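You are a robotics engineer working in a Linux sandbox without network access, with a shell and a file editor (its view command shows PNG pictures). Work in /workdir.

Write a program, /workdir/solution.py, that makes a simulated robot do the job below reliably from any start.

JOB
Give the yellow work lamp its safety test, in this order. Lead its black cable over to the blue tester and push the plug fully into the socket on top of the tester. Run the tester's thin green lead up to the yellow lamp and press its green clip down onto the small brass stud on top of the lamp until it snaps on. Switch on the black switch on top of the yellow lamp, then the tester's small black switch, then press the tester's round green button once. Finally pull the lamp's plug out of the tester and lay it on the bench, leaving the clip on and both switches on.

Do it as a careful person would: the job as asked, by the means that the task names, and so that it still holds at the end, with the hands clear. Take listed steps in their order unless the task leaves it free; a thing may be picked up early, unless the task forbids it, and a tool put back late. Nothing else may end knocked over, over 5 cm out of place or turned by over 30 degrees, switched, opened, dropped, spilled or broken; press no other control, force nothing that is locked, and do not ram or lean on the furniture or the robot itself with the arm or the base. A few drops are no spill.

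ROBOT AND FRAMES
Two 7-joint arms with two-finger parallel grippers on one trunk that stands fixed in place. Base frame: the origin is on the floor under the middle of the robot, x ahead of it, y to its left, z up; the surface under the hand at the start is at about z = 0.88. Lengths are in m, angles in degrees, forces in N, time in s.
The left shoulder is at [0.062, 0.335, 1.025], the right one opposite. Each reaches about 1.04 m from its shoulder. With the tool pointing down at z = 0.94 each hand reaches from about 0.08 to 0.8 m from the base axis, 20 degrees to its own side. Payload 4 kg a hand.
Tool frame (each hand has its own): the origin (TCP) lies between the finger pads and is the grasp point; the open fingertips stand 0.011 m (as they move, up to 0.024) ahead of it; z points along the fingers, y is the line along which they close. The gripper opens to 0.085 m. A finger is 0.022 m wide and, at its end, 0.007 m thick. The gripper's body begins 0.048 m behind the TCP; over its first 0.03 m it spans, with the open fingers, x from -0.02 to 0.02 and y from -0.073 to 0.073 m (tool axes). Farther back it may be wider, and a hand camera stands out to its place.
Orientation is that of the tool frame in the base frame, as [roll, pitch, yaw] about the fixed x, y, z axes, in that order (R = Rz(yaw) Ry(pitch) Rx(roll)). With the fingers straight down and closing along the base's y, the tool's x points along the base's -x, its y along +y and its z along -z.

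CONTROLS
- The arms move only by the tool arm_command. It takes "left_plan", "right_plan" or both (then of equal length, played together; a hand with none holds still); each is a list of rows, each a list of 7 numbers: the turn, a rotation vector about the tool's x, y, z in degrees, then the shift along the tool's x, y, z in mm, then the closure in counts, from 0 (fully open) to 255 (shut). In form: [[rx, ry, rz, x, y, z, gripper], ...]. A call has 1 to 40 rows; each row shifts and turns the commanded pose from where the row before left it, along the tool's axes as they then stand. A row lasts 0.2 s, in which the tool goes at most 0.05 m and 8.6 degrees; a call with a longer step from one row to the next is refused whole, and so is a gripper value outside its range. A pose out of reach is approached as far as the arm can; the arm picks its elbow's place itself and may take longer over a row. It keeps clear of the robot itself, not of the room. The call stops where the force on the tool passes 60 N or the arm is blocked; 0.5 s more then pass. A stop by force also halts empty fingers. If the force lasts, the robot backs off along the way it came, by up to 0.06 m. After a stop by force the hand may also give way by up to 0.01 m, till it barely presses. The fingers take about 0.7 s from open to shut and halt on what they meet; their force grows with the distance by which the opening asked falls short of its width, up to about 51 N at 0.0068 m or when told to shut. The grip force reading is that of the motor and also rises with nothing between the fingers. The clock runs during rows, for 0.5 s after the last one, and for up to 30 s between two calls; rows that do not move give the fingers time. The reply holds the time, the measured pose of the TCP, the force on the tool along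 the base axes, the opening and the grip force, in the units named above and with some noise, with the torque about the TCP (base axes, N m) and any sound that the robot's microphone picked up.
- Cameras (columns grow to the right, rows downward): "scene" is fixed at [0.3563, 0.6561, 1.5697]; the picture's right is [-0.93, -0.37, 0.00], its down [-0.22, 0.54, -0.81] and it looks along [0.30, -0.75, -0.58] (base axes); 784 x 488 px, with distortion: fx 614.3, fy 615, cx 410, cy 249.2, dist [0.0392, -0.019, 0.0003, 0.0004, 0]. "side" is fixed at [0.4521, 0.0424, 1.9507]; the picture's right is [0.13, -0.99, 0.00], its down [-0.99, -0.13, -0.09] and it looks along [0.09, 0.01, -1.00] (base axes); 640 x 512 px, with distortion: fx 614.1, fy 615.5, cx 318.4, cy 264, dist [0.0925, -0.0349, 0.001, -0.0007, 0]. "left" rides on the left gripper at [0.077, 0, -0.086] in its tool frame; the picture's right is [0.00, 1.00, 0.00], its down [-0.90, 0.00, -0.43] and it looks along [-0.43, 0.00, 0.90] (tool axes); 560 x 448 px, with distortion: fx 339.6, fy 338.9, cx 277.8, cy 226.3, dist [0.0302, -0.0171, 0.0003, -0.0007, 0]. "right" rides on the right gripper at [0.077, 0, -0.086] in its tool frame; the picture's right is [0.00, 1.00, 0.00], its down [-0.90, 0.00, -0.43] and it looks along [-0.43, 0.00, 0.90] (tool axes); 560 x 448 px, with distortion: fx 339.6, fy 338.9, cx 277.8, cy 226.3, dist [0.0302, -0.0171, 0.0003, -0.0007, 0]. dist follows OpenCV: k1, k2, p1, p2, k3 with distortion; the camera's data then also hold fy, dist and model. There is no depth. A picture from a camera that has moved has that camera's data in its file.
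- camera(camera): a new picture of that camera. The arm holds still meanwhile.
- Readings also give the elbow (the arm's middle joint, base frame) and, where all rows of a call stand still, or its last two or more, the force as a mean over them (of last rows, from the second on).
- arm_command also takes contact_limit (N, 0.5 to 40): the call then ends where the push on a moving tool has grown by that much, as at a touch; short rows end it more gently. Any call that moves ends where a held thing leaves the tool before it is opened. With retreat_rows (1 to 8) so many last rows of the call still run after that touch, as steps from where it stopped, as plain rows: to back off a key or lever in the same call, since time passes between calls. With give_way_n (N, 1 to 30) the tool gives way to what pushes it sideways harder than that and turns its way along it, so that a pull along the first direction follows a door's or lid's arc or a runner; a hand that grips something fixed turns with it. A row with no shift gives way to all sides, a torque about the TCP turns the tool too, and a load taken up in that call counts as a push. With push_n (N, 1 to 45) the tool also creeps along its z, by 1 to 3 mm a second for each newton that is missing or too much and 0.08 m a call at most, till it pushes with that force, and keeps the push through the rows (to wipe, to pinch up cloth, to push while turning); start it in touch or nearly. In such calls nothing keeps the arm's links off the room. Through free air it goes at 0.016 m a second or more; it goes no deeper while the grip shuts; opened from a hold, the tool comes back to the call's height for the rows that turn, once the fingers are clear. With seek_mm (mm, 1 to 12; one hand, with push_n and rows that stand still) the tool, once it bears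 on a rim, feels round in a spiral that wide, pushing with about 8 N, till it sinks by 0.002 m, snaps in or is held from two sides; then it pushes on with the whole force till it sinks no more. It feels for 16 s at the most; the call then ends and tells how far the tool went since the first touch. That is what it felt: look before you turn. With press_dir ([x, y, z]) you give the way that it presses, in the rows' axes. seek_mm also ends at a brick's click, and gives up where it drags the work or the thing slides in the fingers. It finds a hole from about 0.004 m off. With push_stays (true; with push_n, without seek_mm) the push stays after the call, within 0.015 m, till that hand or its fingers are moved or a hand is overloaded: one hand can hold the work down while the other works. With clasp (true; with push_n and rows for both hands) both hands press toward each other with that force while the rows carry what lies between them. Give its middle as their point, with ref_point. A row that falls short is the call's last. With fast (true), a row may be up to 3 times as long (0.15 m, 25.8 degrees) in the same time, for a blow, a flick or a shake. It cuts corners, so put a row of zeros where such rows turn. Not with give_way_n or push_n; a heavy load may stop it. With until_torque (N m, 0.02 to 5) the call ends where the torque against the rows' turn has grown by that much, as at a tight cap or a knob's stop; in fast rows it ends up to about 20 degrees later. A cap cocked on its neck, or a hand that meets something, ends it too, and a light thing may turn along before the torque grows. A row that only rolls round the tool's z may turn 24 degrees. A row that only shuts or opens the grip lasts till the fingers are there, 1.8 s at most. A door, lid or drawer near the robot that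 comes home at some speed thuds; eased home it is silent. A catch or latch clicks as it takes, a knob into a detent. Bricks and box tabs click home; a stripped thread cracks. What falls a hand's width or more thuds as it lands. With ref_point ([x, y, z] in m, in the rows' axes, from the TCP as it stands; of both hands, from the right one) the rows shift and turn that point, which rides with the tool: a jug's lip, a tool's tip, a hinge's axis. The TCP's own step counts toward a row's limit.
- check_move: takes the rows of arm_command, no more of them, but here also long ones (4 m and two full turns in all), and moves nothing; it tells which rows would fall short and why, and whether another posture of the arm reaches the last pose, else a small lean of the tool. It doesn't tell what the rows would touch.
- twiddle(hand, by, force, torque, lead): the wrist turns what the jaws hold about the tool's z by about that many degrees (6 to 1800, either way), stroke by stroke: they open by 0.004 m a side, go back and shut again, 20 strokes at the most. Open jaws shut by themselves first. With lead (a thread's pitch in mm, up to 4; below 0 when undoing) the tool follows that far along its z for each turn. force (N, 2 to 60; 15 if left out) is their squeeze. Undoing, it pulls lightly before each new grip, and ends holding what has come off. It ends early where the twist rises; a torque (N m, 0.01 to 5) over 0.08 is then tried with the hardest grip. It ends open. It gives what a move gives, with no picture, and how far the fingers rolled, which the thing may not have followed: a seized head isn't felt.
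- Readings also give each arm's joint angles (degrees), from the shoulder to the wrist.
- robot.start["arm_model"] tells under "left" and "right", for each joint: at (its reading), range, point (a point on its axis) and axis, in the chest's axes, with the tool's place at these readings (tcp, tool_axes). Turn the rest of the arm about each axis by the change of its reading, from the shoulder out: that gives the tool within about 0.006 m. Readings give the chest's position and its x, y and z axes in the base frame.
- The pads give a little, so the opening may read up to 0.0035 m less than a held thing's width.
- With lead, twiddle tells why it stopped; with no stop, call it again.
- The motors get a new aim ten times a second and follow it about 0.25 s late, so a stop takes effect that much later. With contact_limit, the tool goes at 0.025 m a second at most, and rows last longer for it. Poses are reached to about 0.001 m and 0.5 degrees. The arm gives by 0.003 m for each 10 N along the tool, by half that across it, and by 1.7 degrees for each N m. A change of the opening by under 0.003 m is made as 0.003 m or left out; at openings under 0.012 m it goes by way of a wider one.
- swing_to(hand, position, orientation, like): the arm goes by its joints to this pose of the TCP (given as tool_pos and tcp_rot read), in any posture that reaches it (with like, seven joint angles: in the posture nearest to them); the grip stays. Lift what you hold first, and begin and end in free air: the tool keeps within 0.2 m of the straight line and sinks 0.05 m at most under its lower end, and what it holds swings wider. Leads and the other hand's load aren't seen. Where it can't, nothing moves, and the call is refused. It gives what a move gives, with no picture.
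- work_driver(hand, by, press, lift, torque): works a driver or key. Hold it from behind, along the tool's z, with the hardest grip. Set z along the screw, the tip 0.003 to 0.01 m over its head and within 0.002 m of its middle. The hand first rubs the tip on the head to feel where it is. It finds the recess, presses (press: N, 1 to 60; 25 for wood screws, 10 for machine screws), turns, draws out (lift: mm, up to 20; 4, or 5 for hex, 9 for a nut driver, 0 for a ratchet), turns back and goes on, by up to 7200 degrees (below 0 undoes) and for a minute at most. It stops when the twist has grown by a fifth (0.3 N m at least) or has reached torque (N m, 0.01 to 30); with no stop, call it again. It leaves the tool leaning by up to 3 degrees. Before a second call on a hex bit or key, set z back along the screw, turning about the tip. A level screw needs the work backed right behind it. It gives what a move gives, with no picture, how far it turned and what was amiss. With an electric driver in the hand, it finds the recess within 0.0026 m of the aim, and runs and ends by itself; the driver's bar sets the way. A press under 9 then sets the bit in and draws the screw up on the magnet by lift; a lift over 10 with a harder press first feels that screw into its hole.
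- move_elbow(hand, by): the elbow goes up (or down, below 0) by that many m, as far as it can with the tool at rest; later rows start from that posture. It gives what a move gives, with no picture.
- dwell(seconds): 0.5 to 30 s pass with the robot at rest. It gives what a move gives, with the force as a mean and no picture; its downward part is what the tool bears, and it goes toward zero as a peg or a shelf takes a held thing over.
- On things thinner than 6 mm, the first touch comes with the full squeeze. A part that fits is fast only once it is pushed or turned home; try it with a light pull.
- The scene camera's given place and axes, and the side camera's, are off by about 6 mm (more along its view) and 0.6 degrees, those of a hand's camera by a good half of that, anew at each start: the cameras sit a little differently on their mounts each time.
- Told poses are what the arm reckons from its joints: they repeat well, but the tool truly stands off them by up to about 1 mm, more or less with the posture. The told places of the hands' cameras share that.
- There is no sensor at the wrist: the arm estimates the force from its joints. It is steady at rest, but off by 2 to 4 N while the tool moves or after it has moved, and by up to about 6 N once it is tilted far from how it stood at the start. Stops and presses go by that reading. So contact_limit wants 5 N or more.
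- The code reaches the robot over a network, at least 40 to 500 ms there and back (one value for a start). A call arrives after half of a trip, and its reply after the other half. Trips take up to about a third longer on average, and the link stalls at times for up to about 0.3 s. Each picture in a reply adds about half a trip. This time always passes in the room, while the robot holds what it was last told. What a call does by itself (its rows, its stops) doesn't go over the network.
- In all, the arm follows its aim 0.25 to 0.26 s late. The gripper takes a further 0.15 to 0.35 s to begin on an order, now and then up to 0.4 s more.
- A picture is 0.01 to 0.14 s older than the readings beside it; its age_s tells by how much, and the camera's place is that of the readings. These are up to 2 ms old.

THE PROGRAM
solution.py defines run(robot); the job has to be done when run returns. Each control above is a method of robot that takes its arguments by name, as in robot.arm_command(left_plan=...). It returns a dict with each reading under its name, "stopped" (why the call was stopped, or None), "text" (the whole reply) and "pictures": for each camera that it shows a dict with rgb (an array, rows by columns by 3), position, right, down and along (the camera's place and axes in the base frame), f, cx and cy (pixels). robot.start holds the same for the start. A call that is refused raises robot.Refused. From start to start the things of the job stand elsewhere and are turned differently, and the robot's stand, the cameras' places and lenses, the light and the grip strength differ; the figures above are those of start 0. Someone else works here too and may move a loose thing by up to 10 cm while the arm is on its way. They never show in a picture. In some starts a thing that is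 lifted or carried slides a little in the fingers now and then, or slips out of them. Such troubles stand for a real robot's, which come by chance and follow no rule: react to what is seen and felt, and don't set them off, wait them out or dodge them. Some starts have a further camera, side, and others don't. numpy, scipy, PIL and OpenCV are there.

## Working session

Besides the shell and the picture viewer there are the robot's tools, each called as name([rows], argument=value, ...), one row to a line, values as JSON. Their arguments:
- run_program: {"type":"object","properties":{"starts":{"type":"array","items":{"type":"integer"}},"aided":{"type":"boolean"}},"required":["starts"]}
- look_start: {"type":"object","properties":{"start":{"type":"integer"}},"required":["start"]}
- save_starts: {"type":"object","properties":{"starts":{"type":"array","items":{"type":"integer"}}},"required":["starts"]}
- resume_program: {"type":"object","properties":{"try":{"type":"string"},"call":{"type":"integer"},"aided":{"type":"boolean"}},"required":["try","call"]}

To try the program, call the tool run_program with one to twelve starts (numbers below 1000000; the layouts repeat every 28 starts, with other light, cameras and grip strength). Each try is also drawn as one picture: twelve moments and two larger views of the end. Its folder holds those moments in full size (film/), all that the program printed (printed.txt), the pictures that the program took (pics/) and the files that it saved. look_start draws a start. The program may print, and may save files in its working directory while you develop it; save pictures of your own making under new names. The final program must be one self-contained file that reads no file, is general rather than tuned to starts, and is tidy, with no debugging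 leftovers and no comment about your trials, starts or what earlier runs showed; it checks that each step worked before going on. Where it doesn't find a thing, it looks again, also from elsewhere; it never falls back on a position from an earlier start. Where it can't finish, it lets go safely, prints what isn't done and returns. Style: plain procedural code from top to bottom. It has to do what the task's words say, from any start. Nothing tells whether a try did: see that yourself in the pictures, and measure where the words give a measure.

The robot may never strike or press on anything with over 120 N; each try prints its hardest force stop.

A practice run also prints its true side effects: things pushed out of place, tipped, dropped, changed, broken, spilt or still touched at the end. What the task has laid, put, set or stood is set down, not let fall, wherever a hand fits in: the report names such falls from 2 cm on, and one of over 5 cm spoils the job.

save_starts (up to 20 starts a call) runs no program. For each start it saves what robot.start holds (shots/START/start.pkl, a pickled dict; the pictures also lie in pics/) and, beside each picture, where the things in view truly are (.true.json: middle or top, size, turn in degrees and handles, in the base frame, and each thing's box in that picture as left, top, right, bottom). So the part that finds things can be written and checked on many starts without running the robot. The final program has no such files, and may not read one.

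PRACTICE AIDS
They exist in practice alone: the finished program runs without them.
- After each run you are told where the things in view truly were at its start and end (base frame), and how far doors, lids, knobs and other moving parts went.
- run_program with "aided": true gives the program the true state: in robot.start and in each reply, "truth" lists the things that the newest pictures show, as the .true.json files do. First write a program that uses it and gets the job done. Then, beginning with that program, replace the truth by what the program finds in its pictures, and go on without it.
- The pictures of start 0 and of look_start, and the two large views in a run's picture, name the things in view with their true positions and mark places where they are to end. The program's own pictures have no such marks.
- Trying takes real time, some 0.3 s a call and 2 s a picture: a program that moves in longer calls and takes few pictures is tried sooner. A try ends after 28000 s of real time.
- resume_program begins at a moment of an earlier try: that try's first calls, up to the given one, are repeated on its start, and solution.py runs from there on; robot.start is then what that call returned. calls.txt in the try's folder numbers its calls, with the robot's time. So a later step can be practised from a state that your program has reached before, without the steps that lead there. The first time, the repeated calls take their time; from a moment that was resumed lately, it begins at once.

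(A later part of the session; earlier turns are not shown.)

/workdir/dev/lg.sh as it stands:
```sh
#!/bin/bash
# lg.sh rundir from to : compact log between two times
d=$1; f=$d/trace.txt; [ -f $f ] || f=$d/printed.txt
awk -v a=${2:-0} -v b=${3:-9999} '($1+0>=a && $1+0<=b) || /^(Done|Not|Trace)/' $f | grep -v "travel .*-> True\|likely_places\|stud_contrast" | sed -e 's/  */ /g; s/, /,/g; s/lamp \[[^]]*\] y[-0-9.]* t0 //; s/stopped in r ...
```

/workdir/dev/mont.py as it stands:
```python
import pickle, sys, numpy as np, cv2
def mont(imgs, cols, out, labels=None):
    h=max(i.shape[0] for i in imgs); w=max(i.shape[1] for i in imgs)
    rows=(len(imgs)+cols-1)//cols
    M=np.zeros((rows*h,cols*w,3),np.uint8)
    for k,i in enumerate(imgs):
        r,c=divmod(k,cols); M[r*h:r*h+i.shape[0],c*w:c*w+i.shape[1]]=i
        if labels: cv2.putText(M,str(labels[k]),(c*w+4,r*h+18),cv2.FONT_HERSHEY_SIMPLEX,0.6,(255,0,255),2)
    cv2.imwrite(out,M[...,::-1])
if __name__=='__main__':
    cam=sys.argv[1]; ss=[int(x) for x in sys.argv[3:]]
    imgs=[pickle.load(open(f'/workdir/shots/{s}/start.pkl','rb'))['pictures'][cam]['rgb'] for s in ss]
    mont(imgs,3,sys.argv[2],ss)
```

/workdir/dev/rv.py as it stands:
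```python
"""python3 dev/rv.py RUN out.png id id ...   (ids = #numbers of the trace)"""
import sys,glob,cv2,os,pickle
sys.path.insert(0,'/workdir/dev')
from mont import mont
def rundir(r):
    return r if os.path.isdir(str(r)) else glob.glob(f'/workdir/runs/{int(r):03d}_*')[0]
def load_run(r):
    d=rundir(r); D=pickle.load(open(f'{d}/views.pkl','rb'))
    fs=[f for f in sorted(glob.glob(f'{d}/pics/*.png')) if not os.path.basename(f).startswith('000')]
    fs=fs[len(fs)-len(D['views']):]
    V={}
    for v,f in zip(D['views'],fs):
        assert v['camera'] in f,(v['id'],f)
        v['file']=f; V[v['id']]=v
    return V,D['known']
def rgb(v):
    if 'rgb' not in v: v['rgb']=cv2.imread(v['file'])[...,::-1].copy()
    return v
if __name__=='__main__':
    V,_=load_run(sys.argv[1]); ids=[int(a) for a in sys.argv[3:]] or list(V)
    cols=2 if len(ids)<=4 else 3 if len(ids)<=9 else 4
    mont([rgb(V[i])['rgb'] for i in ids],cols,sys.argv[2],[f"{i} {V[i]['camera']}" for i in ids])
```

View /tmp/a.png

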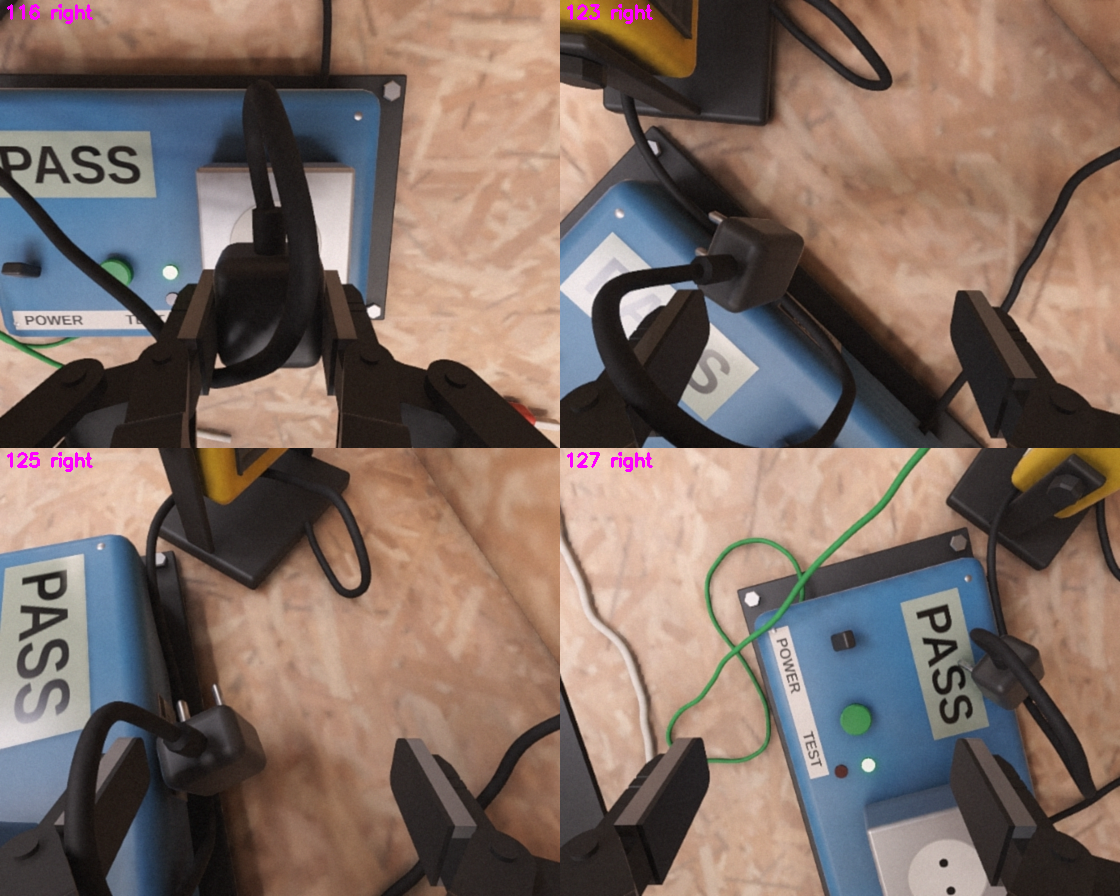

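```bash
cd /workdir; W=200 dev/lg.sh runs/017_start4 30 215 | grep -v "fit \|pose_in\|stud_ev\|cable_near\|map_cable" | head -150; ls runs/017_start4 runs/017_start4/film
```

```text
 31.3 #18 arm_c LR 4 [420.2,360,1270.8] [-179.8,-35.1,-0.1] q [-53,-18,-24,88,-24,77,27] F [-2.8,1.5,-0.5] w 0.0853 
 31.3 find_lamp (v4,v5,v7..10)
 31.3 find_lamp -> True
 31.3 survey -> None cpu 2.0
 31.3 find_tester
 31.3 find_tester -> True
Done: find the tester and the lamp
 31.3 find_loose plug
 38.9 #19 arm_c L 17 [711.5,50.6,1003.4] [-179.7,-20.2,0.1] q [14,50,-37,48,42,74,-43] F [-1.6,1.9,1] w 0.0853 
 40.5 #20 move_ L 0 [711.4,50.5,1003.7] [-179.7,-20.2,0] q [21,47,-17,49,25,70,-36] F [-1.3,1.3,0.6] w 0.0853 
 40.5 #21 pic left plug [0.752,0.047,0.902] y173.0 t1 clip [0.47,0.17,0.897] y-90.0 t0
 42.9 #22 arm_c L 7 [682.7,8.3,969.3] [179.9,-50.2,30] q [52,50,11,65,47,60,-98] F [-3.6,1.5,2.2] w 0.0853 
 42.9 #23 pic left plug [0.752,0.047,0.902] y173.0 t1 clip [0.47,0.17,0.897] y-90.0 t0
 42.9 find_loose -> True cpu 2.2
 42.9 take_hold plug G
 42.9 plan_carry plug G -> ((right,[[0,16.8,13.5] [-180,-30,-90]],0.036),(right,[[0,10.8,12.8] [-180,-40,-90]],0.036),(right,[[0,19.8,12.8] [-180,-40,-90]],0.036)..16)
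 48.5 #24 arm_c L 17 [419.8,359.8,1270.3] [-179.7,-35,-0.2] q [19,-18,16,89,6,73,-2] F [-0.8,2.3,0] w 0.0853 
 50.5 #25 swing L 0 [420.2,360.2,1269.8] [-179.8,-34.9,-0.2] q [-7,-16,2,88,-5,73,9] F [-2.7,2.5,0.4] w 0.0853 
 56.0 #26 arm_c R 21 [746.7,3.1,970.8] [179.3,-30.2,83] q [9,66,-39,22,9,80,61] F [-0.5,0.8,2.4] w 0.0583 
 56.0 close_on right plug [[0,16.8,13.5] [-180,-30,-90]] 0.036
 56.0 #27 pic right plug [0.752,0.047,0.902] y173.0 t1 clip [0.47,0.17,0.897] y-90.0 t0
 59.6 #28 arm_c R 14 {'contact_limit': 12} [747.4,29.5,924.5] [179.4,-30.2,82.9] q [10,68,-38,26,10,74,60] F [-0.5,2,5.3] w 0.0583 
 65.2 #29 arm_c R 1 [746.4,30.4,924.9] [179.2,-30.6,83.5] q [10,68,-38,26,9,74,61] F [-2.3,3.7,4.7] w 0.0392 
 66.4 #30 arm_c R 1 [747.7,29.9,923.2] [179.3,-30.3,83] q [10,68,-38,26,10,74,60] F [-0.5,2.7,1.9] w 0.0583 
 68.2 #31 arm_c R 6 [744.1,6.8,977.1] [179.3,-30.3,83] q [9,65,-38,22,9,81,60] F [-2,3.2,1.7] w 0.0583 
 68.2 close_on -> False
 68.2 take_hold -> None cpu 1.4
 68.2 find_loose plug
 73.6 #32 arm_c R 21 [419.5,-360.1,1270] [-179.9,-35,-0.2] q [-29,-16,-11,88,-14,74,17] F [0,3.4,1.1] w 0.0583 
 75.4 #33 swing R 0 [419.7,-359.6,1270] [-180,-35,-0.1] q [-8,-16,1,88,-5,73,9] F [-1.6,3.2,0.8] w 0.0583 
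 79.8 #34 arm_c L 16 [709.7,47.5,1004.1] [-179.9,-20.2,0] q [22,46,-14,49,22,69,-35] F [-3.2,0.7,0.6] w 0.0853 
 79.8 #35 pic left plug [0.762,0.053,0.902] y180.0 t0 clip [0.47,0.17,0.897] y-90.0 t0
 82.3 #36 arm_c L 7 [680.9,5,970.8] [179.9,-50,29.9] q [52,50,12,65,46,60,-97] F [-2.3,2,1] w 0.0853 
 82.3 #37 pic left plug [0.762,0.053,0.902] y180.0 t0 clip [0.47,0.17,0.897] y-90.0 t0
 82.3 find_loose -> True cpu 1.9
 82.3 take_hold plug G
 82.3 plan_carry plug G -> ((left,[[18.8,-0,22.4] [180,-40,180]],0.040),(right,[[18.8,-0,22.4] [180,-40,180]],0.040),(left,[[4.6,-35,18.3] [-165,0,90]],0.010)..4)
 85.7 #38 arm_c L 7 [710.2,53.1,976.2] [-178.3,-39.5,-1.4] q [29,37,-4,80,42,35,-60] F [-0.5,0.9,-0.3] w 0.0623 
 85.7 close_on left plug [[18.8,-0,22.4] [180,-40,180]] 0.040
 85.7 #39 pic left plug [0.762,0.053,0.902] y180.0 t0 clip [0.47,0.17,0.897] y-90.0 t0
 89.0 #40 arm_c L 13 {'contact_limit': 12} [745.4,53.4,933.9] [-178.4,-39.5,-1.3] q [28,44,-3,76,43,32,-60] F [-5.5,2.6,1.3] w 0.0623 
 91.0 #41 arm_c L 1 [745.4,53.1,934.2] [-178.9,-39.6,-0.7] q [28,44,-3,76,43,32,-61] F [-3.8,2.1,3.8] w 0.04 
 91.0 close_on -> True
 91.0 take_hold -> left cpu 0.6
 91.0 insert_plug left
 91.0 best_goal left plug G -> [[547.7,-145.8,989] [-0,0,90.1]]
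 92.9 #42 arm_c L 6 [725.8,53,980.2] [-178.9,-39.5,-0.7] q [28,39,-5,77,40,36,-58] F [-3.9,1.8,-1.5] w 0.04 
 92.9 lead_round_lamp left [[547.7,-145.8,989] [-0,0,90.1]]
 92.9 lead_round_lamp -> True
 97.5 #43 arm_c L 18 [547.1,-126.6,1053.5] [-180,-40.2,-90] q [1,49,-62,67,15,54,44] F [1.1,2.8,-0.9] w 0.04 
 100.0 #44 move_ L 0 [547.1,-126.6,1053.4] [180,-40.1,-90] q [19,37,-17,68,-29,58,71] F [1,1.7,-1.3] w 0.04 
 102.4 #45 arm_c R 7 [472.2,-188.3,1140.5] [180,-40,30] q [7,-9,-2,110,-20,42,32] F [-2.2,1.8,2.9] w 0.0583 
 102.4 #46 pic right plug [0.546,-0.145,1.021] y90.0 t1 lamp [0.614,0.16,0.978] y-180.0 t18 clip [0.47,0.17,0.897] y-90.0 t0
 102.4 #47 pic left plug [0.546,-0.145,1.021] y90.0 t1 lamp [0.614,0.16,0.978] y-180.0 t18 clip [0.47,0.17,0.897] y-90.0 t0
 102.4 check_hold left plug (v47,v46)
 102.4 check_hold -> None
 103.9 #48 arm_c L 3 [546.8,-127.2,1034.4] [-180,-40.9,-90.1] q [18,38,-18,71,-30,54,74] F [-0.6,1,-0.2] w 0.04 
 103.9 push_plug_home left
 105.9 #49 arm_c L 14 {'contact_limit': 8} [546.9,-127,1029.2] [-180,-40.9,-90.1] q [18,38,-18,71,-30,54,74] F [-0.6,0.6,1.5] w 0.04 ['STOP 7 (left hand)
 112.4 #50 arm_c L 7 {'push_n': 15,'seek_mm': 6} [550.8,-124,1016.1] [-179.2,-42.6,-90.4] q [16,39,-20,74,-31,50,78] F [0.8,0.4,0] w 0.04 ['the left tool went since the first touch: [0.004,0.0027,-0',
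 114.4 #51 arm_c L 7 {'push_n': 25} [550.5,-123.7,1015.9] [-178.7,-42.9,-90.7] q [15,39,-21,75,-32,49,78] F [-4.7,6.1,24.8] w 0.04 
 116.4 #52 arm_c L 7 {'push_n': 45} [550.3,-123.8,1014.1] [-178.3,-43.8,-90.9] q [14,39,-22,76,-32,48,80] F [-7.2,9.9,43] w 0.04 
 118.4 #53 arm_c L 7 [550.4,-124,1012.5] [-178.1,-44.1,-91] q [14,39,-22,76,-33,47,80] F [-8,9.5,48.3] w 0.04 
 120.0 #54 arm_c L 5 {'push_n': 2} [551,-125.3,1010] [-179.1,-42.7,-90.4] q [15,39,-21,75,-31,49,78] F [-1,-0.1,1.9] w 0.04 ['heard: snap']
 121.2 #55 arm_c L 1 [551.7,-124.5,1009.1] [-179.2,-42.7,-90.4] q [15,40,-21,75,-31,49,78] F [-0.8,1.6,0.4] w 0.0562 
 123.0 #56 arm_c L 6 [551.4,-94.1,1057.8] [-179.2,-42.7,-90.3] q [12,35,-21,73,-31,56,76] F [-0.2,0.9,-1.3] w 0.0562 
 123.0 push_plug_home -> True
 123.0 insert_plug -> True cpu 0.9
 123.0 #57 pic left plug [0.55,-0.145,0.979] y90.0 t1 lamp [0.614,0.156,0.977] y-180.0 t15 clip [0.47,0.17,0.897] y-90.0 t0
 123.0 #58 pic right plug [0.55,-0.145,0.979] y90.0 t1 lamp [0.614,0.156,0.977] y-180.0 t15 clip [0.47,0.17,0.897] y-90.0 t0
 123.0 socket_is_filled (v57,v58) -> True
Done: plug the lamp into the tester
 125.7 #59 arm_c R 7 [419,-360.6,1270.1] [-180,-34.9,-0.1] q [-7,-16,2,88,-5,73,9] F [-0.2,1.8,0.9] w 0.0583 
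 125.7 check_lamp left
 128.7 #60 arm_c L 10 [594,204,1163.5] [180,-19.9,-59.8] q [1,24,-5,58,-14,87,54] F [-0.8,2.6,0] w 0.0562 
 128.7 #61 pic left plug [0.55,-0.145,0.979] y90.0 t1 lamp [0.614,0.154,0.977] y-180.0 t14 clip [0.47,0.17,0.897] y-90.0 t0
 128.7 find_lamp (v61)
 128.7 find_lamp -> True
 130.7 #62 arm_c L 4 [595.1,210,1164.1] [-180,-19.9,-59.9] q [1,24,-5,57,-14,87,54] F [-2.9,0.6,1.3] w 0.0562 
 130.7 #63 pic left plug [0.55,-0.145,0.979] y90.0 t1 lamp [0.614,0.154,0.977] y-180.0 t14 clip [0.47,0.17,0.897] y-90.0 t0
 130.7 find_lamp (v63)
 130.7 find_lamp -> True
 132.7 #64 arm_c L 4 [595.1,210,1164.1] [-180,-19.9,-59.9] q [1,24,-5,57,-14,87,54] F [-2.9,0.7,1] w 0.0562 
 132.7 #65 pic left plug [0.55,-0.145,0.979] y90.0 t1 lamp [0.614,0.154,0.977] y-180.0 t14 clip [0.47,0.17,0.897] y-90.0 t0
 132.7 find_lamp (v65)
 132.7 find_lamp -> True
 132.7 check_lamp -> None cpu 1.4
 132.7 find_loose clip
 137.1 #66 arm_c L 9 [450.1,206.6,988.7] [-179.8,-19.7,-60.1] q [-2,10,-8,111,-19,49,65] F [-0.4,3.7,0.9] w 0.085 
 137.1 #67 pic left plug [0.55,-0.145,0.979] y90.0 t1 lamp [0.614,0.154,0.977] y-180.0 t14 clip [0.47,0.17,0.897] y-90.0 t0
 140.3 #68 arm_c L 10 [473,262.1,939.5] [179.4,-60,-89.6] q [-40,43,-22,102,-42,70,137] F [-0.8,0.9,0.4] w 0.085 
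 141.6 #69 move_ L 0 [472.9,262.1,939.6] [179.3,-59.9,-89.5] q [-33,41,-11,103,-48,75,142] F [-0.2,1.5,0.6] w 0.085 
 141.6 #70 pic left plug [0.55,-0.145,0.979] y90.0 t1 lamp [0.614,0.154,0.977] y-180.0 t14 clip [0.47,0.17,0.897] y-90.0 t0
 141.6 find_loose -> True cpu 2.7
 141.6 take_hold clip G
 141.6 plan_carry clip G -> ((left,[[-1.9,-1.6,19.8] [180,-10,40]],0.022),(left,[[-5,-1.8,20.6] [180,-20,20]],0.022),(left,[[-4.1,-3.4,20.6] [180,-20,40]],0.022)..48) cpu 0.7
 146.1 #71 arm_c L 10 [464.4,179.2,971.7] [180,-9.6,-49.1] q [35,16,24,104,-15,54,44] F [-1.9,1.6,0.9] w 0.0446 
 146.1 ELBOW OFF 0.031 predicted [20,15,4,104,-8,53,37]
 146.1 close_on left clip [[-1.9,-1.6,19.8] [180,-10,40]] 0.022
 146.1 #72 pic left plug [0.55,-0.145,0.979] y90.0 t1 lamp [0.614,0.154,0.977] y-180.0 t14 clip [0.47,0.17,0.897] y-90.0 t0
 149.7 #73 arm_c L 14 {'contact_limit': 12} [469.8,171.9,916.8] [-179.8,-9.2,-49.7] q [34,21,21,108,-18,46,47] F [-3.5,3.4,1.7] w 0.0446 
 151.1 #74 arm_c L 1 [469.8,171.8,917] [-179.8,-9.2,-49.7] q [34,21,21,108,-18,46,47] F [-3.6,3.2,1.7] w 0.0223 
 151.1 close_on -> True
 151.1 take_hold -> left cpu 1.0
 152.9 #75 arm_c L 6 [466.6,175.9,970.1] [-179.8,-9.2,-49.7] q [35,16,22,104,-14,54,44] F [1.4,1.6,-1.4] w 0.0223 
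 152.9 snap_clip left
 152.9 check_lamp left arr(2,4)
 155.8 #76 arm_c L 9 [586.5,204.3,1163.8] [180,-20,-45.1] q [23,20,26,65,-23,83,46] F [-2.7,0.7,-0.5] w 0.0223 
 155.8 #77 pic left plug [0.55,-0.145,0.979] y90.0 t1 lamp [0.614,0.154,0.977] y-180.0 t14 clip [0.59,0.2,1.144] y-86.0 t11
 155.8 find_lamp (v77)
 155.8 find_lamp -> True
 157.8 #78 arm_c L 4 [587.1,201.1,1163] [180,-19.9,-45.1] q [23,20,26,65,-23,83,46] F [-1.4,2.1,1.3] w 0.0223 
 157.8 #79 pic left plug [0.55,-0.145,0.979] y90.0 t1 lamp [0.614,0.154,0.977] y-180.0 t14 clip [0.591,0.197,1.143] y-86.0 t11
 157.8 find_lamp (v79)
 157.8 find_lamp -> True
 159.9 #80 arm_c L 4 [587.1,201.3,1163.9] [180,-19.9,-45.1] q [23,20,26,64,-23,83,46] F [-1.4,2.4,-0.1] w 0.0223 
 159.9 #81 pic left plug [0.55,-0.145,0.979] y90.0 t1 lamp [0.614,0.154,0.977] y-180.0 t14 clip [0.591,0.197,1.144] y-86.0 t11
 159.9 find_lamp (v81)
 159.9 find_lamp -> True
 159.9 check_lamp -> None cpu 1.5
 159.9 snap_clip -> False cpu 1.5
 159.9 put_away left clip
 159.9 lay_down left clip
 159.9 best_goal left clip G -> [[470.8,169.7,897.3] [-0.4,0.6,-89.6]]
 163.8 #82 arm_c L 14 [470.4,172.3,936.8] [180,-9.4,-49.7] q [35,20,24,106,-18,49,47] F [-0.7,0.9,2.2] w 0.0223 
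 166.5 #83 arm_c L 12 {'contact_limit': 6} [470.2,172.8,917.1] [180,-9.4,-49.7] q [34,21,22,108,-19,46,49] F [-2,2.6,2.1] w 0.0223 ['STOP 9 (left hand)
 167.7 #84 arm_c L 1 [470.2,172.8,917.1] [180,-9.4,-49.7] q [34,21,22,108,-19,46,49] F [-1.9,2.3,1.7] w 0.0446 
 169.5 #85 arm_c L 6 [465.7,177.7,976.6] [180,-9.4,-49.7] q [35,16,24,103,-15,55,44] F [-1.4,0,0.4] w 0.0446 
 169.5 lay_down -> True
 169.5 survey
 172.8 #86 arm_c L 11 [420.7,358.8,1271.6] [-179.7,-34.9,-0.2] q [26,-18,20,88,10,74,-5] F [-1.7,0.6,1.5] w 0.085 
 175.1 #87 swing L 0 [420,360.2,1270] [-179.7,-34.9,-0.2] q [-7,-16,1,88,-5,73,9] F [-3.2,1.4,-0.2] w 0.085 
 175.1 #88 pic scene plug [0.55,-0.145,0.979] y90.0 t1 lamp [0.614,0.154,0.977] y-180.0 t14 clip [0.471,0.172,0.897] y-97.0 t1
 175.1 #89 pic side plug [0.55,-0.145,0.979] y90.0 t1 lamp [0.614,0.154,0.977] y-180.0 t14 clip [0.471,0.172,0.897] y-97.0 t1
 178.5 #90 arm_c LR 12 [449.9,229.7,1190.1] [-179.9,-15,80.2] q [3,18,-35,64,25,107,-111] F [-2.1,2.3,1] w 0.085 
 178.5 #91 pic left plug [0.55,-0.145,0.979] y90.0 t1 lamp [0.614,0.154,0.977] y-180.0 t14 clip [0.471,0.172,0.897] y-97.0 t1
 178.5 #92 pic right plug [0.55,-0.145,0.979] y90.0 t1 lamp [0.614,0.154,0.977] y-180.0 t14 clip [0.471,0.172,0.897] y-97.0 t1
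 181.9 #93 arm_c LR 12 [450.7,199.5,1210.4] [-179.8,-10.1,-0.1] q [-17,12,-51,68,15,96,-30] F [-2.1,2,-1] w 0.085 
 181.9 #94 pic left plug [0.55,-0.145,0.979] y90.0 t1 lamp [0.614,0.154,0.977] y-180.0 t14 clip [0.471,0.172,0.897] y-97.0 t1
 181.9 #95 pic right plug [0.55,-0.145,0.979] y90.0 t1 lamp [0.614,0.154,0.977] y-180.0 t14 clip [0.471,0.172,0.897] y-97.0 t1
 184.0 #96 arm_c LR 6 [500.5,190.4,1250] [-179.9,-34.8,-29.8] q [-39,-2,-46,80,-14,69,23] F [-2.3,2.1,0.6] w 0.085 
 184.0 #97 pic left plug [0.55,-0.145,0.979] y90.0 t1 lamp [0.614,0.154,0.977] y-180.0 t14 clip [0.471,0.172,0.897] y-97.0 t1
 184.0 #98 pic right plug [0.55,-0.145,0.979] y90.0 t1 lamp [0.614,0.154,0.977] y-180.0 t14 clip [0.471,0.172,0.897] y-97.0 t1
 186.1 #99 arm_c LR 5 [449.4,250.3,1270.9] [179.9,-52,-10] q [-44,-27,-25,103,-39,57,35] F [-1.6,0.7,-0.9] w 0.085 
 186.1 #100 pic left plug [0.55,-0.145,0.979] y90.0 t1 lamp [0.614,0.154,0.977] y-180.0 t14 clip [0.471,0.172,0.897] y-97.0 t1
 186.1 #101 pic right plug [0.55,-0.145,0.979] y90.0 t1 lamp [0.614,0.154,0.977] y-180.0 t14 clip [0.471,0.172,0.897] y-97.0 t1
 187.8 #102 arm_c LR 4 [420.2,360.4,1269.8] [180,-35.2,0.1] q [-53,-18,-24,88,-24,77,27] F [-2.9,0.2,1.8] w 0.085 
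 187.8 find_lamp (v88,v89,v91..10)
 187.8 find_lamp -> True
 187.8 survey -> None cpu 0.9
runs/017_start4:
calls.txt
film
film.png
pics
printed.txt
solution.py
trace.txt
views.pkl

runs/017_start4/film:
00_0s.png
01_25s.png
02_56s.png
03_86s.png
04_112s.png
05_140s.png
06_167s.png
07_213s.png
08_262s.png
09_322s.png
10_392s.png
11_466s.png
```

```bash
cd /workdir; python3 dev/rv.py runs/017_start4 /tmp/a.png 4 5 21 61 88 89 ; grep -a "pic" runs/017_start4/trace.txt | head -5
```

```text
  18.4    #4 pic scene
  18.4    #5 pic side
  21.9    #7 pic left
  21.9    #8 pic right
  25.2    #10 pic left
```

View /tmp/a.png

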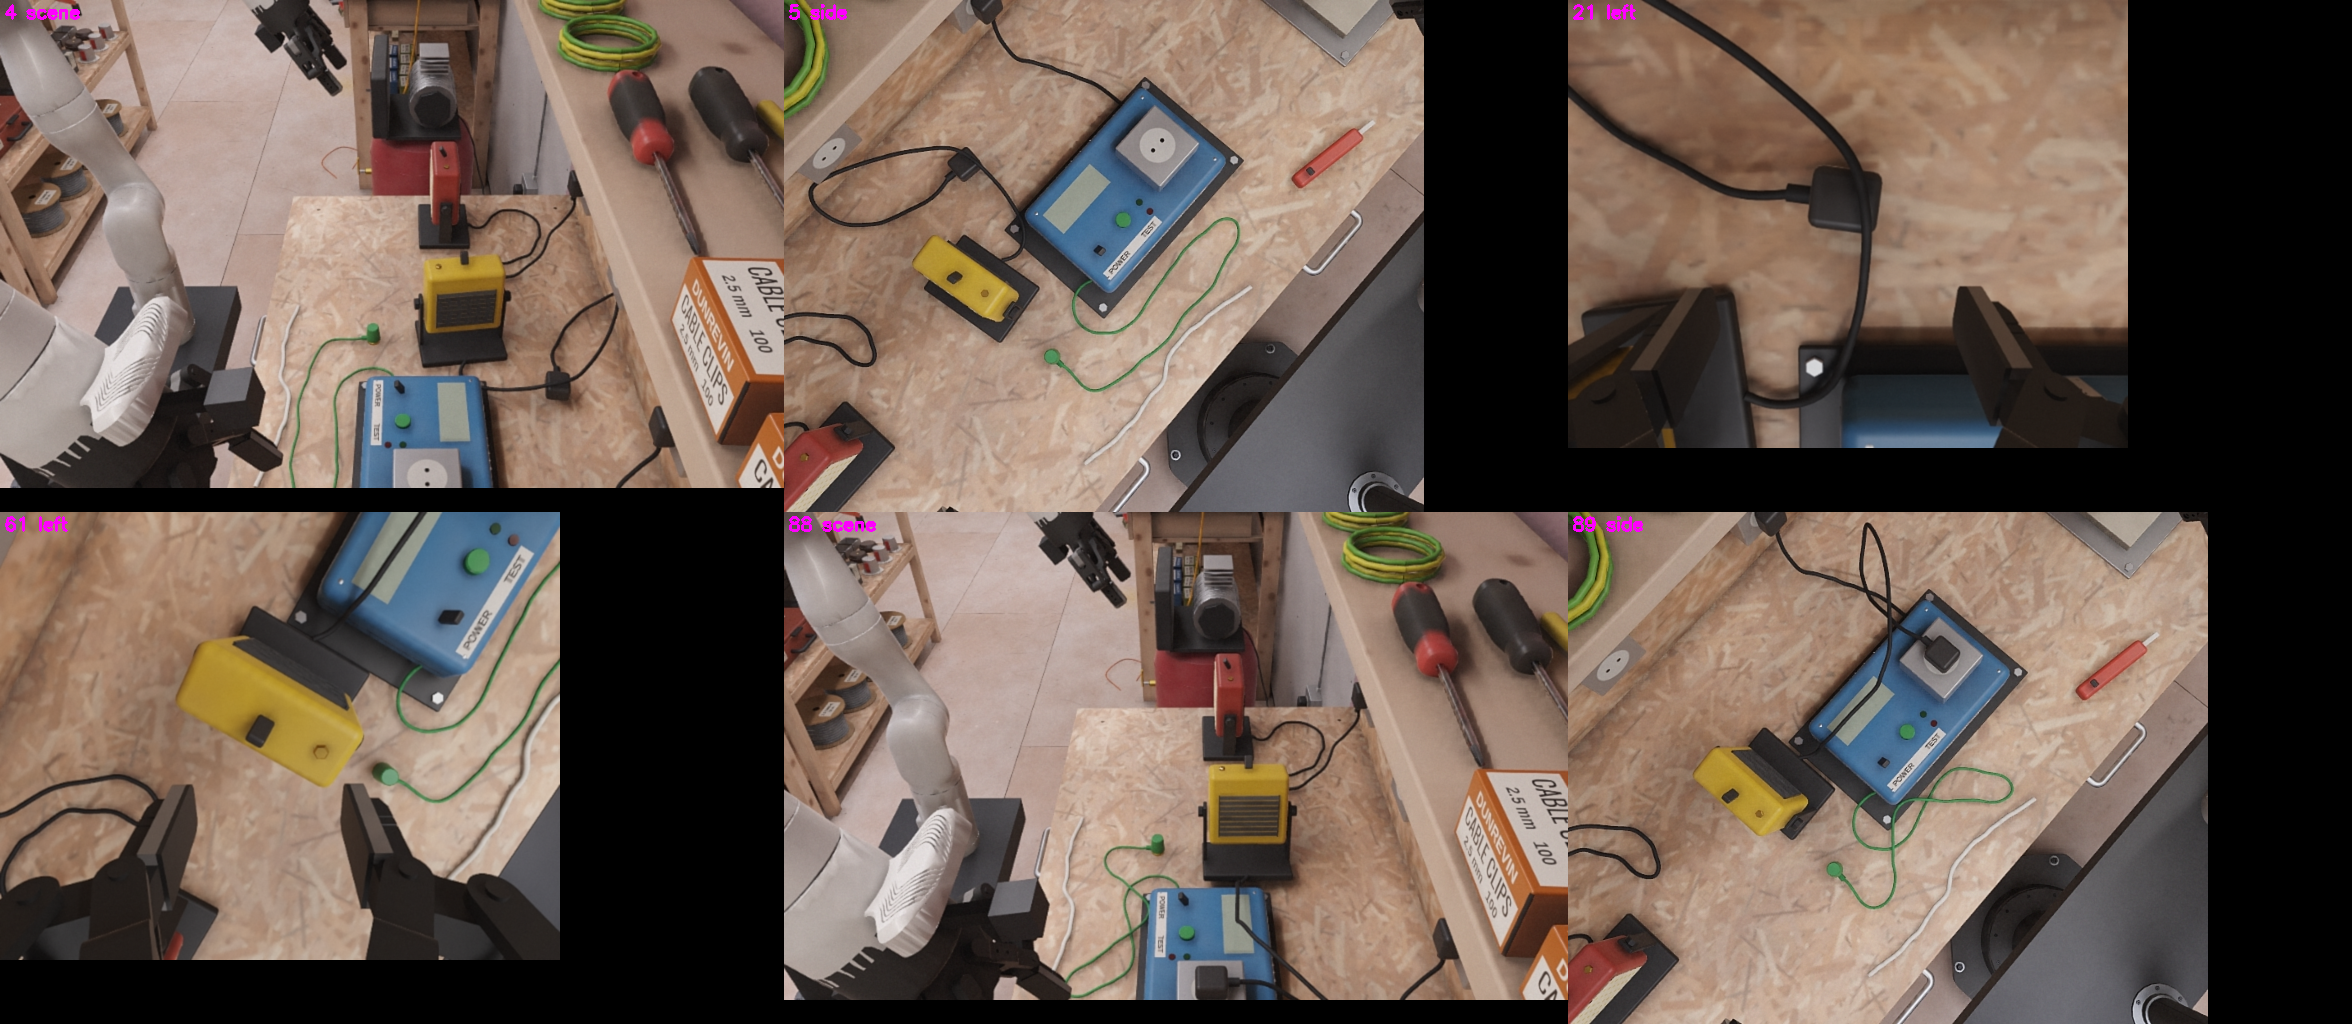

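```bash
cd /workdir; W=200 dev/lg.sh runs/017_start20 30 260 | grep -v "fit \|pose_in\|stud_ev\|cable_near\|map_cable\|arm_c LR" | sed 's/ q \[[^]]*\]//; s/clip \[.*//' | head -130
```

```text
Done: find the tester and the lamp
 36.2 #19 arm_c L 15 [697.8,146.2,989.9] [179.9,-19.9,-14.7] F [0,-0.8,0.6] w 0.0853 
 37.5 #20 move_ L 0 [698.1,146.4,991] [179.9,-20,-15.1] F [-0.5,-0.3,-0.5] w 0.0853 
 37.5 #21 pic left plug [0.742,0.139,0.898] y-145.0 t70 
 40.9 #22 arm_c L 11 [659.1,88.2,941.5] [179.8,-60,30] F [0,-0.6,1] w 0.0853 
 40.9 ELBOW OFF 0.086 predicted [63,49,31,90,57,43,-118]
 43.2 #23 move_ L 0 [659.5,89,941.2] [179.9,-60,29.9] F [0.1,-0.6,-0.6] w 0.0853 
 43.2 #24 pic left plug [0.742,0.139,0.898] y-145.0 t70 
 43.2 find_loose -> True cpu 2.2
 43.2 take_hold plug G
 43.2 plan_carry plug G -> ((right,[[-12.7,-35,13.7] [-135,0,-90]],0.010),(right,[[-8.4,-41.1,15.6] [-148.4,17.2,-79.7]],0.010),(right,[[-8.4,-41.1,15.6] [148.4,-17.2,100.3]],0.010)..18)
 48.6 #25 arm_c L 16 [419.4,360.1,1270.8] [179.7,-35.1,0.2] F [-1.1,-1.1,1] w 0.0853 
 48.6 ELBOW OFF 0.031 predicted [37,-20,25,89,15,74,-10]
 50.2 #26 move_ L 0 [419.9,359.7,1270.6] [179.9,-35.1,0.2] F [0,-1.1,0.1] w 0.0853 
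 52.4 #27 swing L 0 [419.9,360.5,1270.2] [179.8,-35.1,0.3] F [-0.6,-1.4,-0.5] w 0.0853 
 57.8 #28 arm_c R 20 [685.3,141.1,964.4] [151.9,0.8,125.3] F [-2.6,1.5,-1.4] w 0.0321 
 59.7 #29 move_ R 0 [685.3,140.9,965.3] [151.8,0.8,125.3] F [-2.2,1.6,-0.9] w 0.0321 
 59.7 close_on right plug [[-12.7,-35,13.7] [-135,0,-90]] 0.010
 59.7 #30 pic right plug [0.742,0.139,0.898] y-145.0 t70 
 63.1 #31 arm_c R 13 {'contact_limit': 12} [706.7,156.4,918.4] [152.2,0.4,125.3] F [-3.2,1.1,3] w 0.0323 
 64.9 #32 arm_c R 1 [707.6,156.9,918.5] [151.9,0.7,124.9] F [-2.9,1.7,0.9] w 0.0 
 66.1 #33 arm_c R 1 [707.3,155.8,917.6] [152.2,0.4,124.9] F [-1.6,2.8,-0.1] w 0.0321 
 67.9 #34 arm_c R 6 [689.3,143.9,970.8] [152.3,0.4,124.9] F [-1.2,0.4,-0.7] w 0.0321 
 67.9 close_on -> False
 67.9 take_hold -> None cpu 1.5
 67.9 find_loose plug
 73.1 #35 arm_c R 20 [419.1,-359.9,1270.5] [-180,-35.1,-0.2] F [-2,3.4,-2.7] w 0.0321 
 77.0 #36 arm_c L 14 [693.1,142.9,993.9] [-180,-20.2,-15.1] F [1.2,-0.7,0.1] w 0.0853 
 77.0 #37 pic left plug [0.763,0.137,0.898] y-142.0 t70 
 80.3 #38 arm_c L 11 [655,86,945.3] [180,-59.9,30.2] F [-2.6,-0.2,0.9] w 0.0853 
 82.3 #39 move_ L 0 [654.6,86.1,945.1] [-179.9,-59.9,30] F [-2.9,-0.6,0.3] w 0.0853 
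 82.3 #40 pic left plug [0.763,0.138,0.898] y-143.0 t70 
 82.3 find_loose -> True cpu 2.6
 82.3 take_hold plug G
 82.3 plan_carry plug G -> ((left,[[-0,-7.8,13.5] [180,-30,90]],0.036),(left,[[-0,1.2,13.5] [180,-30,90]],0.036),(left,[[-0,-1.8,12.8] [180,-40,90]],0.036)..29)
 88.2 #41 arm_c L 16 [727.3,156.4,961.7] [-172.2,-32.7,-55.7] F [-0.5,0,-0.4] w 0.0584 
 90.8 #42 move_ L 0 [727.2,155.9,961.9] [-172.2,-32.7,-55.7] F [0.6,-0.2,0.3] w 0.0584 
 90.8 close_on left plug [[-0,-7.8,13.5] [180,-30,90]] 0.036
 90.8 #43 pic left plug [0.761,0.14,0.898] y-148.0 t70 
 94.2 #44 arm_c L 13 {'contact_limit': 12} [749.4,140.6,917.9] [-172,-32.7,-58] F [-1.7,0.7,4.3] w 0.0588 
 96.2 #45 arm_c L 1 [749.9,138.7,923.5] [-171.3,-33.2,-58.9] F [-3.6,-0.3,10] w 0.028 
 98.5 #46 arm_c L 1 [749.8,138.7,924.8] [-171.4,-33.3,-58.8] F [-0.4,-0.5,0.9] w 0.0588 
 99.8 #47 arm_c L 3 [749.8,138.7,924.9] [-171.4,-33.3,-58.8] F [-0.3,-0.6,0.9] w 0.0588 
 101.6 #48 arm_c L 6 [731.1,157.3,967.7] [-172,-32.4,-58.1] F [0.9,-0.9,0.1] w 0.0588 
 101.6 close_on -> False
 101.6 take_hold -> None cpu 0.9
 101.6 find_loose plug
 103.4 #49 arm_c L 3 [731.1,157.1,967.7] [-172,-32.4,-58.1] F [0.9,-0.9,0.2] w 0.0848 
 105.2 #50 arm_c L 4 [725.5,161.1,995.2] [179.7,-20.1,-44.9] F [0.8,-0.6,-0.5] w 0.0848 
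 105.2 #51 pic left plug [0.774,0.134,0.898] y-145.0 t70 
 108.3 #52 arm_c L 9 [734.7,211.9,961.2] [179.7,-50,-75.1] F [0.6,-1.3,0.4] w 0.0848 
 109.9 #53 move_ L 0 [734.5,211.1,961.4] [179.7,-50,-75.1] F [1.3,-2,1.7] w 0.0848 
 109.9 #54 pic left plug [0.774,0.134,0.898] y-145.0 t70 
 109.9 find_loose -> True cpu 1.8
 109.9 take_hold plug G
 109.9 plan_carry plug G -> ()
 109.9 take_hold -> None
 109.9 find_loose plug
 113.9 #55 arm_c L 8 [735.4,158.6,994.9] [179.9,-20.2,-45.1] F [1.1,0.2,-0.4] w 0.0848 
 113.9 #56 pic left plug [0.774,0.134,0.898] y-145.0 t70 
 116.5 #57 arm_c L 7 [744.3,209.3,960.1] [-179.8,-50.3,-75.3] F [-0.7,-2,0.2] w 0.0848 
 116.5 #58 pic left plug [0.774,0.134,0.898] y-145.0 t70 
 116.5 find_loose -> True cpu 1.8
 116.5 take_hold plug G
 116.5 plan_carry plug G -> ((right,[[-8.4,-41.1,15.6] [-148.4,17.2,-79.7]],0.010),(right,[[-11.9,-41.1,12.9] [-133.2,14,-75.6]],0.010),(left,[[-11.9,-41.1,12.9] [-133.2,14,-75.6]],0.010)..12)
 123.1 #59 arm_c L 20 [420,362.4,1269.4] [179.7,-35,-0.2] F [-0.7,-0.7,0.7] w 0.0848 
 128.3 #60 arm_c R 19 [692.3,148.3,949.8] [134.4,14.3,110.2] F [-2.7,1.9,0.1] w 0.0321 
 128.3 close_on right plug [[-8.4,-41.1,15.6] [-148.4,17.2,-79.7]] 0.010
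 128.3 #61 pic right plug [0.774,0.134,0.898] y-145.0 t70 
 131.7 #62 arm_c R 13 {'contact_limit': 12} [732.8,154.6,913.2] [134.5,14.7,110.3] F [-3.8,1.7,2.1] w 0.0321 
 133.5 #63 arm_c R 1 [732.5,153.9,912.4] [135,14.9,110.7] F [-3.3,1.1,-0.3] w 0.0112 
 133.5 close_on -> True
 133.5 take_hold -> right cpu 1.4
 133.5 insert_plug right
 135.3 #64 arm_c R 6 [710.2,151.9,955.5] [134.9,15,110.3] F [-3,2,-3] w 0.0112 
 135.3 lead_round_lamp right [[549.1,-245.1,989.1] [-0,-0,89.9]]
 138.1 #65 arm_c R 9 [617.5,77.5,995.7] [152.7,2.3,86.4] F [-1.6,2.7,-1.5] w 0.0108 
 139.4 #66 move_ R 0 [617.4,77.4,995.1] [152.6,2.2,86.4] F [-1.1,2.3,-1.6] w 0.0108 
 139.4 lead_round_lamp -> True
 139.4 insert_plug -> False
 139.4 put_away right plug
 139.4 lay_down right plug
 139.4 best_goal right plug G -> [[699.4,-135.4,911.1] [0,0,45]]
 144.6 #67 arm_c R 21 [721.1,-171.5,948.1] [-148.6,17.4,-34.6] F [-4.2,4.2,-1.1] w 0.0104 
 147.4 #68 arm_c R 17 {'contact_limit': 6} [721.8,-171.2,924.5] [-148.8,17.3,-34.8] F [-3.7,1.1,-2.1] w 0.0099 ['STOP 11 (right hand)
 148.6 #69 arm_c R 1 [721.7,-171.4,925.5] [-148.8,17.3,-34.9] F [-2.1,0.6,-1.9] w 0.0332 
 150.4 #70 arm_c R 6 [717.7,-197.7,976.7] [-148.8,17.2,-34.9] F [-1.3,1.6,-1.2] w 0.0332 
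 150.4 lay_down -> True
 150.4 survey
 154.7 #71 arm_c R 16 [418.3,-360.2,1269.6] [179.7,-35.2,-0.2] F [-2,1.6,-3.7] w 0.0853 
 154.7 #72 pic scene plug [0.318,-0.328,1.174] y-63.0 t83 lamp [0.735,-0.185,0.935] y89.0 t87
 154.7 #73 pic side plug [0.364,-0.326,1.172] y-66.0 t66 lamp [0.735,-0.185,0.935] y89.0 t87
 158.2 #75 pic left plug [0.493,-0.182,1.072] y-152.0 t74 lamp [0.736,-0.185,0.935] y89.0 t87 
 158.2 #76 pic right plug [0.463,-0.179,1.073] y-149.0 t80 lamp [0.736,-0.185,0.935] y89.0 t87 
 161.5 #78 pic left plug [0.42,-0.156,1.094] y-107.0 t73 lamp [0.736,-0.185,0.935] y89.0 t87 
 161.5 #79 pic right plug [0.405,-0.155,1.094] y-107.0 t79 lamp [0.736,-0.185,0.935] y89.0 t87 
 163.7 #81 pic left plug [0.415,-0.189,1.115] y-105.0 t75 lamp [0.736,-0.185,0.935] y89.0 t87 
 163.7 #82 pic right plug [0.419,-0.183,1.115] y-104.0 t74 lamp [0.736,-0.185,0.935] y89.0 t87 
 165.7 #84 pic left plug [0.347,-0.215,1.125] y-91.0 t73 lamp [0.735,-0.185,0.935] y89.0 t87 
 165.7 #85 pic right plug [0.344,-0.208,1.125] y-92.0 t73 lamp [0.735,-0.185,0.935] y89.0 t87 
 167.4 find_lamp (v72,v73,v75..10)
 167.4 find_lamp -> False
 167.4 survey -> None cpu 0.9
 167.4 put_away -> None cpu 1.3
 167.4 find_loose plug
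 172.1 #87 arm_c R 13 [655.2,-137.9,1002.2] [-179.9,-20.2,-0.1] F [-2.4,-0.1,-2.9] w 0.0853 
 173.8 #88 move_ R 0 [655.3,-137.9,1002.6] [-179.9,-20.2,-0.1] F [-2.3,-0.4,-3.5] w 0.0853 
 173.8 #89 pic right plug [0.507,-0.167,0.962] y-153.0 t81 lamp [0.736,-0.185,0.935] y89.0 t87 
 177.9 #90 arm_c R 10 [638.8,-78.9,968.3] [-179.9,-50,-45.2] F [-1.2,2,0.8] w 0.0853 
 180.1 #91 move_ R 0 [639.6,-78.8,968.5] [-179.9,-50,-45.2] F [-1.3,1.6,-1.7] w 0.0853 
 180.1 #92 pic right plug [0.514,-0.102,0.962] y120.0 t49 lamp [0.737,-0.18,0.935] y89.0 t88 
 180.1 socket_is_filled (v89,v92) -> False
 180.1 survey 0.000
 184.8 #93 swing L 0 [419.4,359.8,1270.4] [-179.9,-34.9,0] F [-0.5,-0.2,0.3] w 0.0848 
 188.7 #94 arm_c R 14 [419.2,-362,1268.1] [179.6,-35.1,0] F [-0.3,3,-3.9] w 0.0853 
 188.7 ELBOW OFF 0.079 predicted [-135,20,-147,88,17,74,-9]
 190.6 #95 move_ R 0 [419.3,-361.4,1268.1] [179.5,-35,-0.1] F [-1.2,2.6,-3.4] w 0.0853 
 198.0 #96 swing R 0 [420.1,-360,1268.5] [179.5,-34.8,0] F [0.9,3.2,-4.6] w 0.0853 
 198.0 #97 pic scene plug [0.327,-0.329,1.163] y-63.0 t76 lamp [0.734,-0.183,0.935] y90.0 t87
 198.0 #98 pic side plug [0.321,-0.323,1.164] y-63.0 t77 lamp [0.734,-0.183,0.935] y90.0 t87
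 201.5 #100 pic left plug [0.467,-0.196,1.066] y-141.0 t76 lamp [0.735,-0.183,0.935] y90.0 t87 
 201.5 #101 pic right plug [0.478,-0.19,1.065] y-141.0 t75 lamp [0.735,-0.183,0.935] y90.0 t87 
 204.8 #103 pic left plug [0.412,-0.158,1.089] y-118.0 t75 lamp [0.735,-0.183,0.935] y90.0 t87 
 204.8 #104 pic right plug [0.408,-0.162,1.089] y-118.0 t75 lamp [0.735,-0.183,0.935] y90.0 t87 
 207.0 #106 pic left plug [0.414,-0.182,1.11] y-99.0 t75 lamp [0.735,-0.183,0.935] y90.0 t87 
 207.0 #107 pic right plug [0.414,-0.176,1.109] y-98.0 t75 lamp [0.735,-0.183,0.935] y90.0 t87 
 209.0 #109 pic left plug [0.341,-0.208,1.122] y-89.0 t73 lamp [0.734,-0.183,0.935] y90.0 t87 
 209.0 #110 pic right plug [0.338,-0.211,1.122] y-88.0 t74 lamp [0.734,-0.183,0.935] y90.0 t87 
 210.7 find_lamp (v97,v98,v100..10)
 210.7 find_lamp -> False
```

```bash
cd /workdir; python3 dev/rv.py runs/017_start20 /tmp/a.png 4 21 30 56 61 72 73; ls runs/017_start20/film
```

```text
00_0s.png
01_49s.png
02_94s.png
03_155s.png
04_209s.png
05_321s.png
06_441s.png
07_595s.png
08_669s.png
09_788s.png
10_872s.png
11_1007s.png
```

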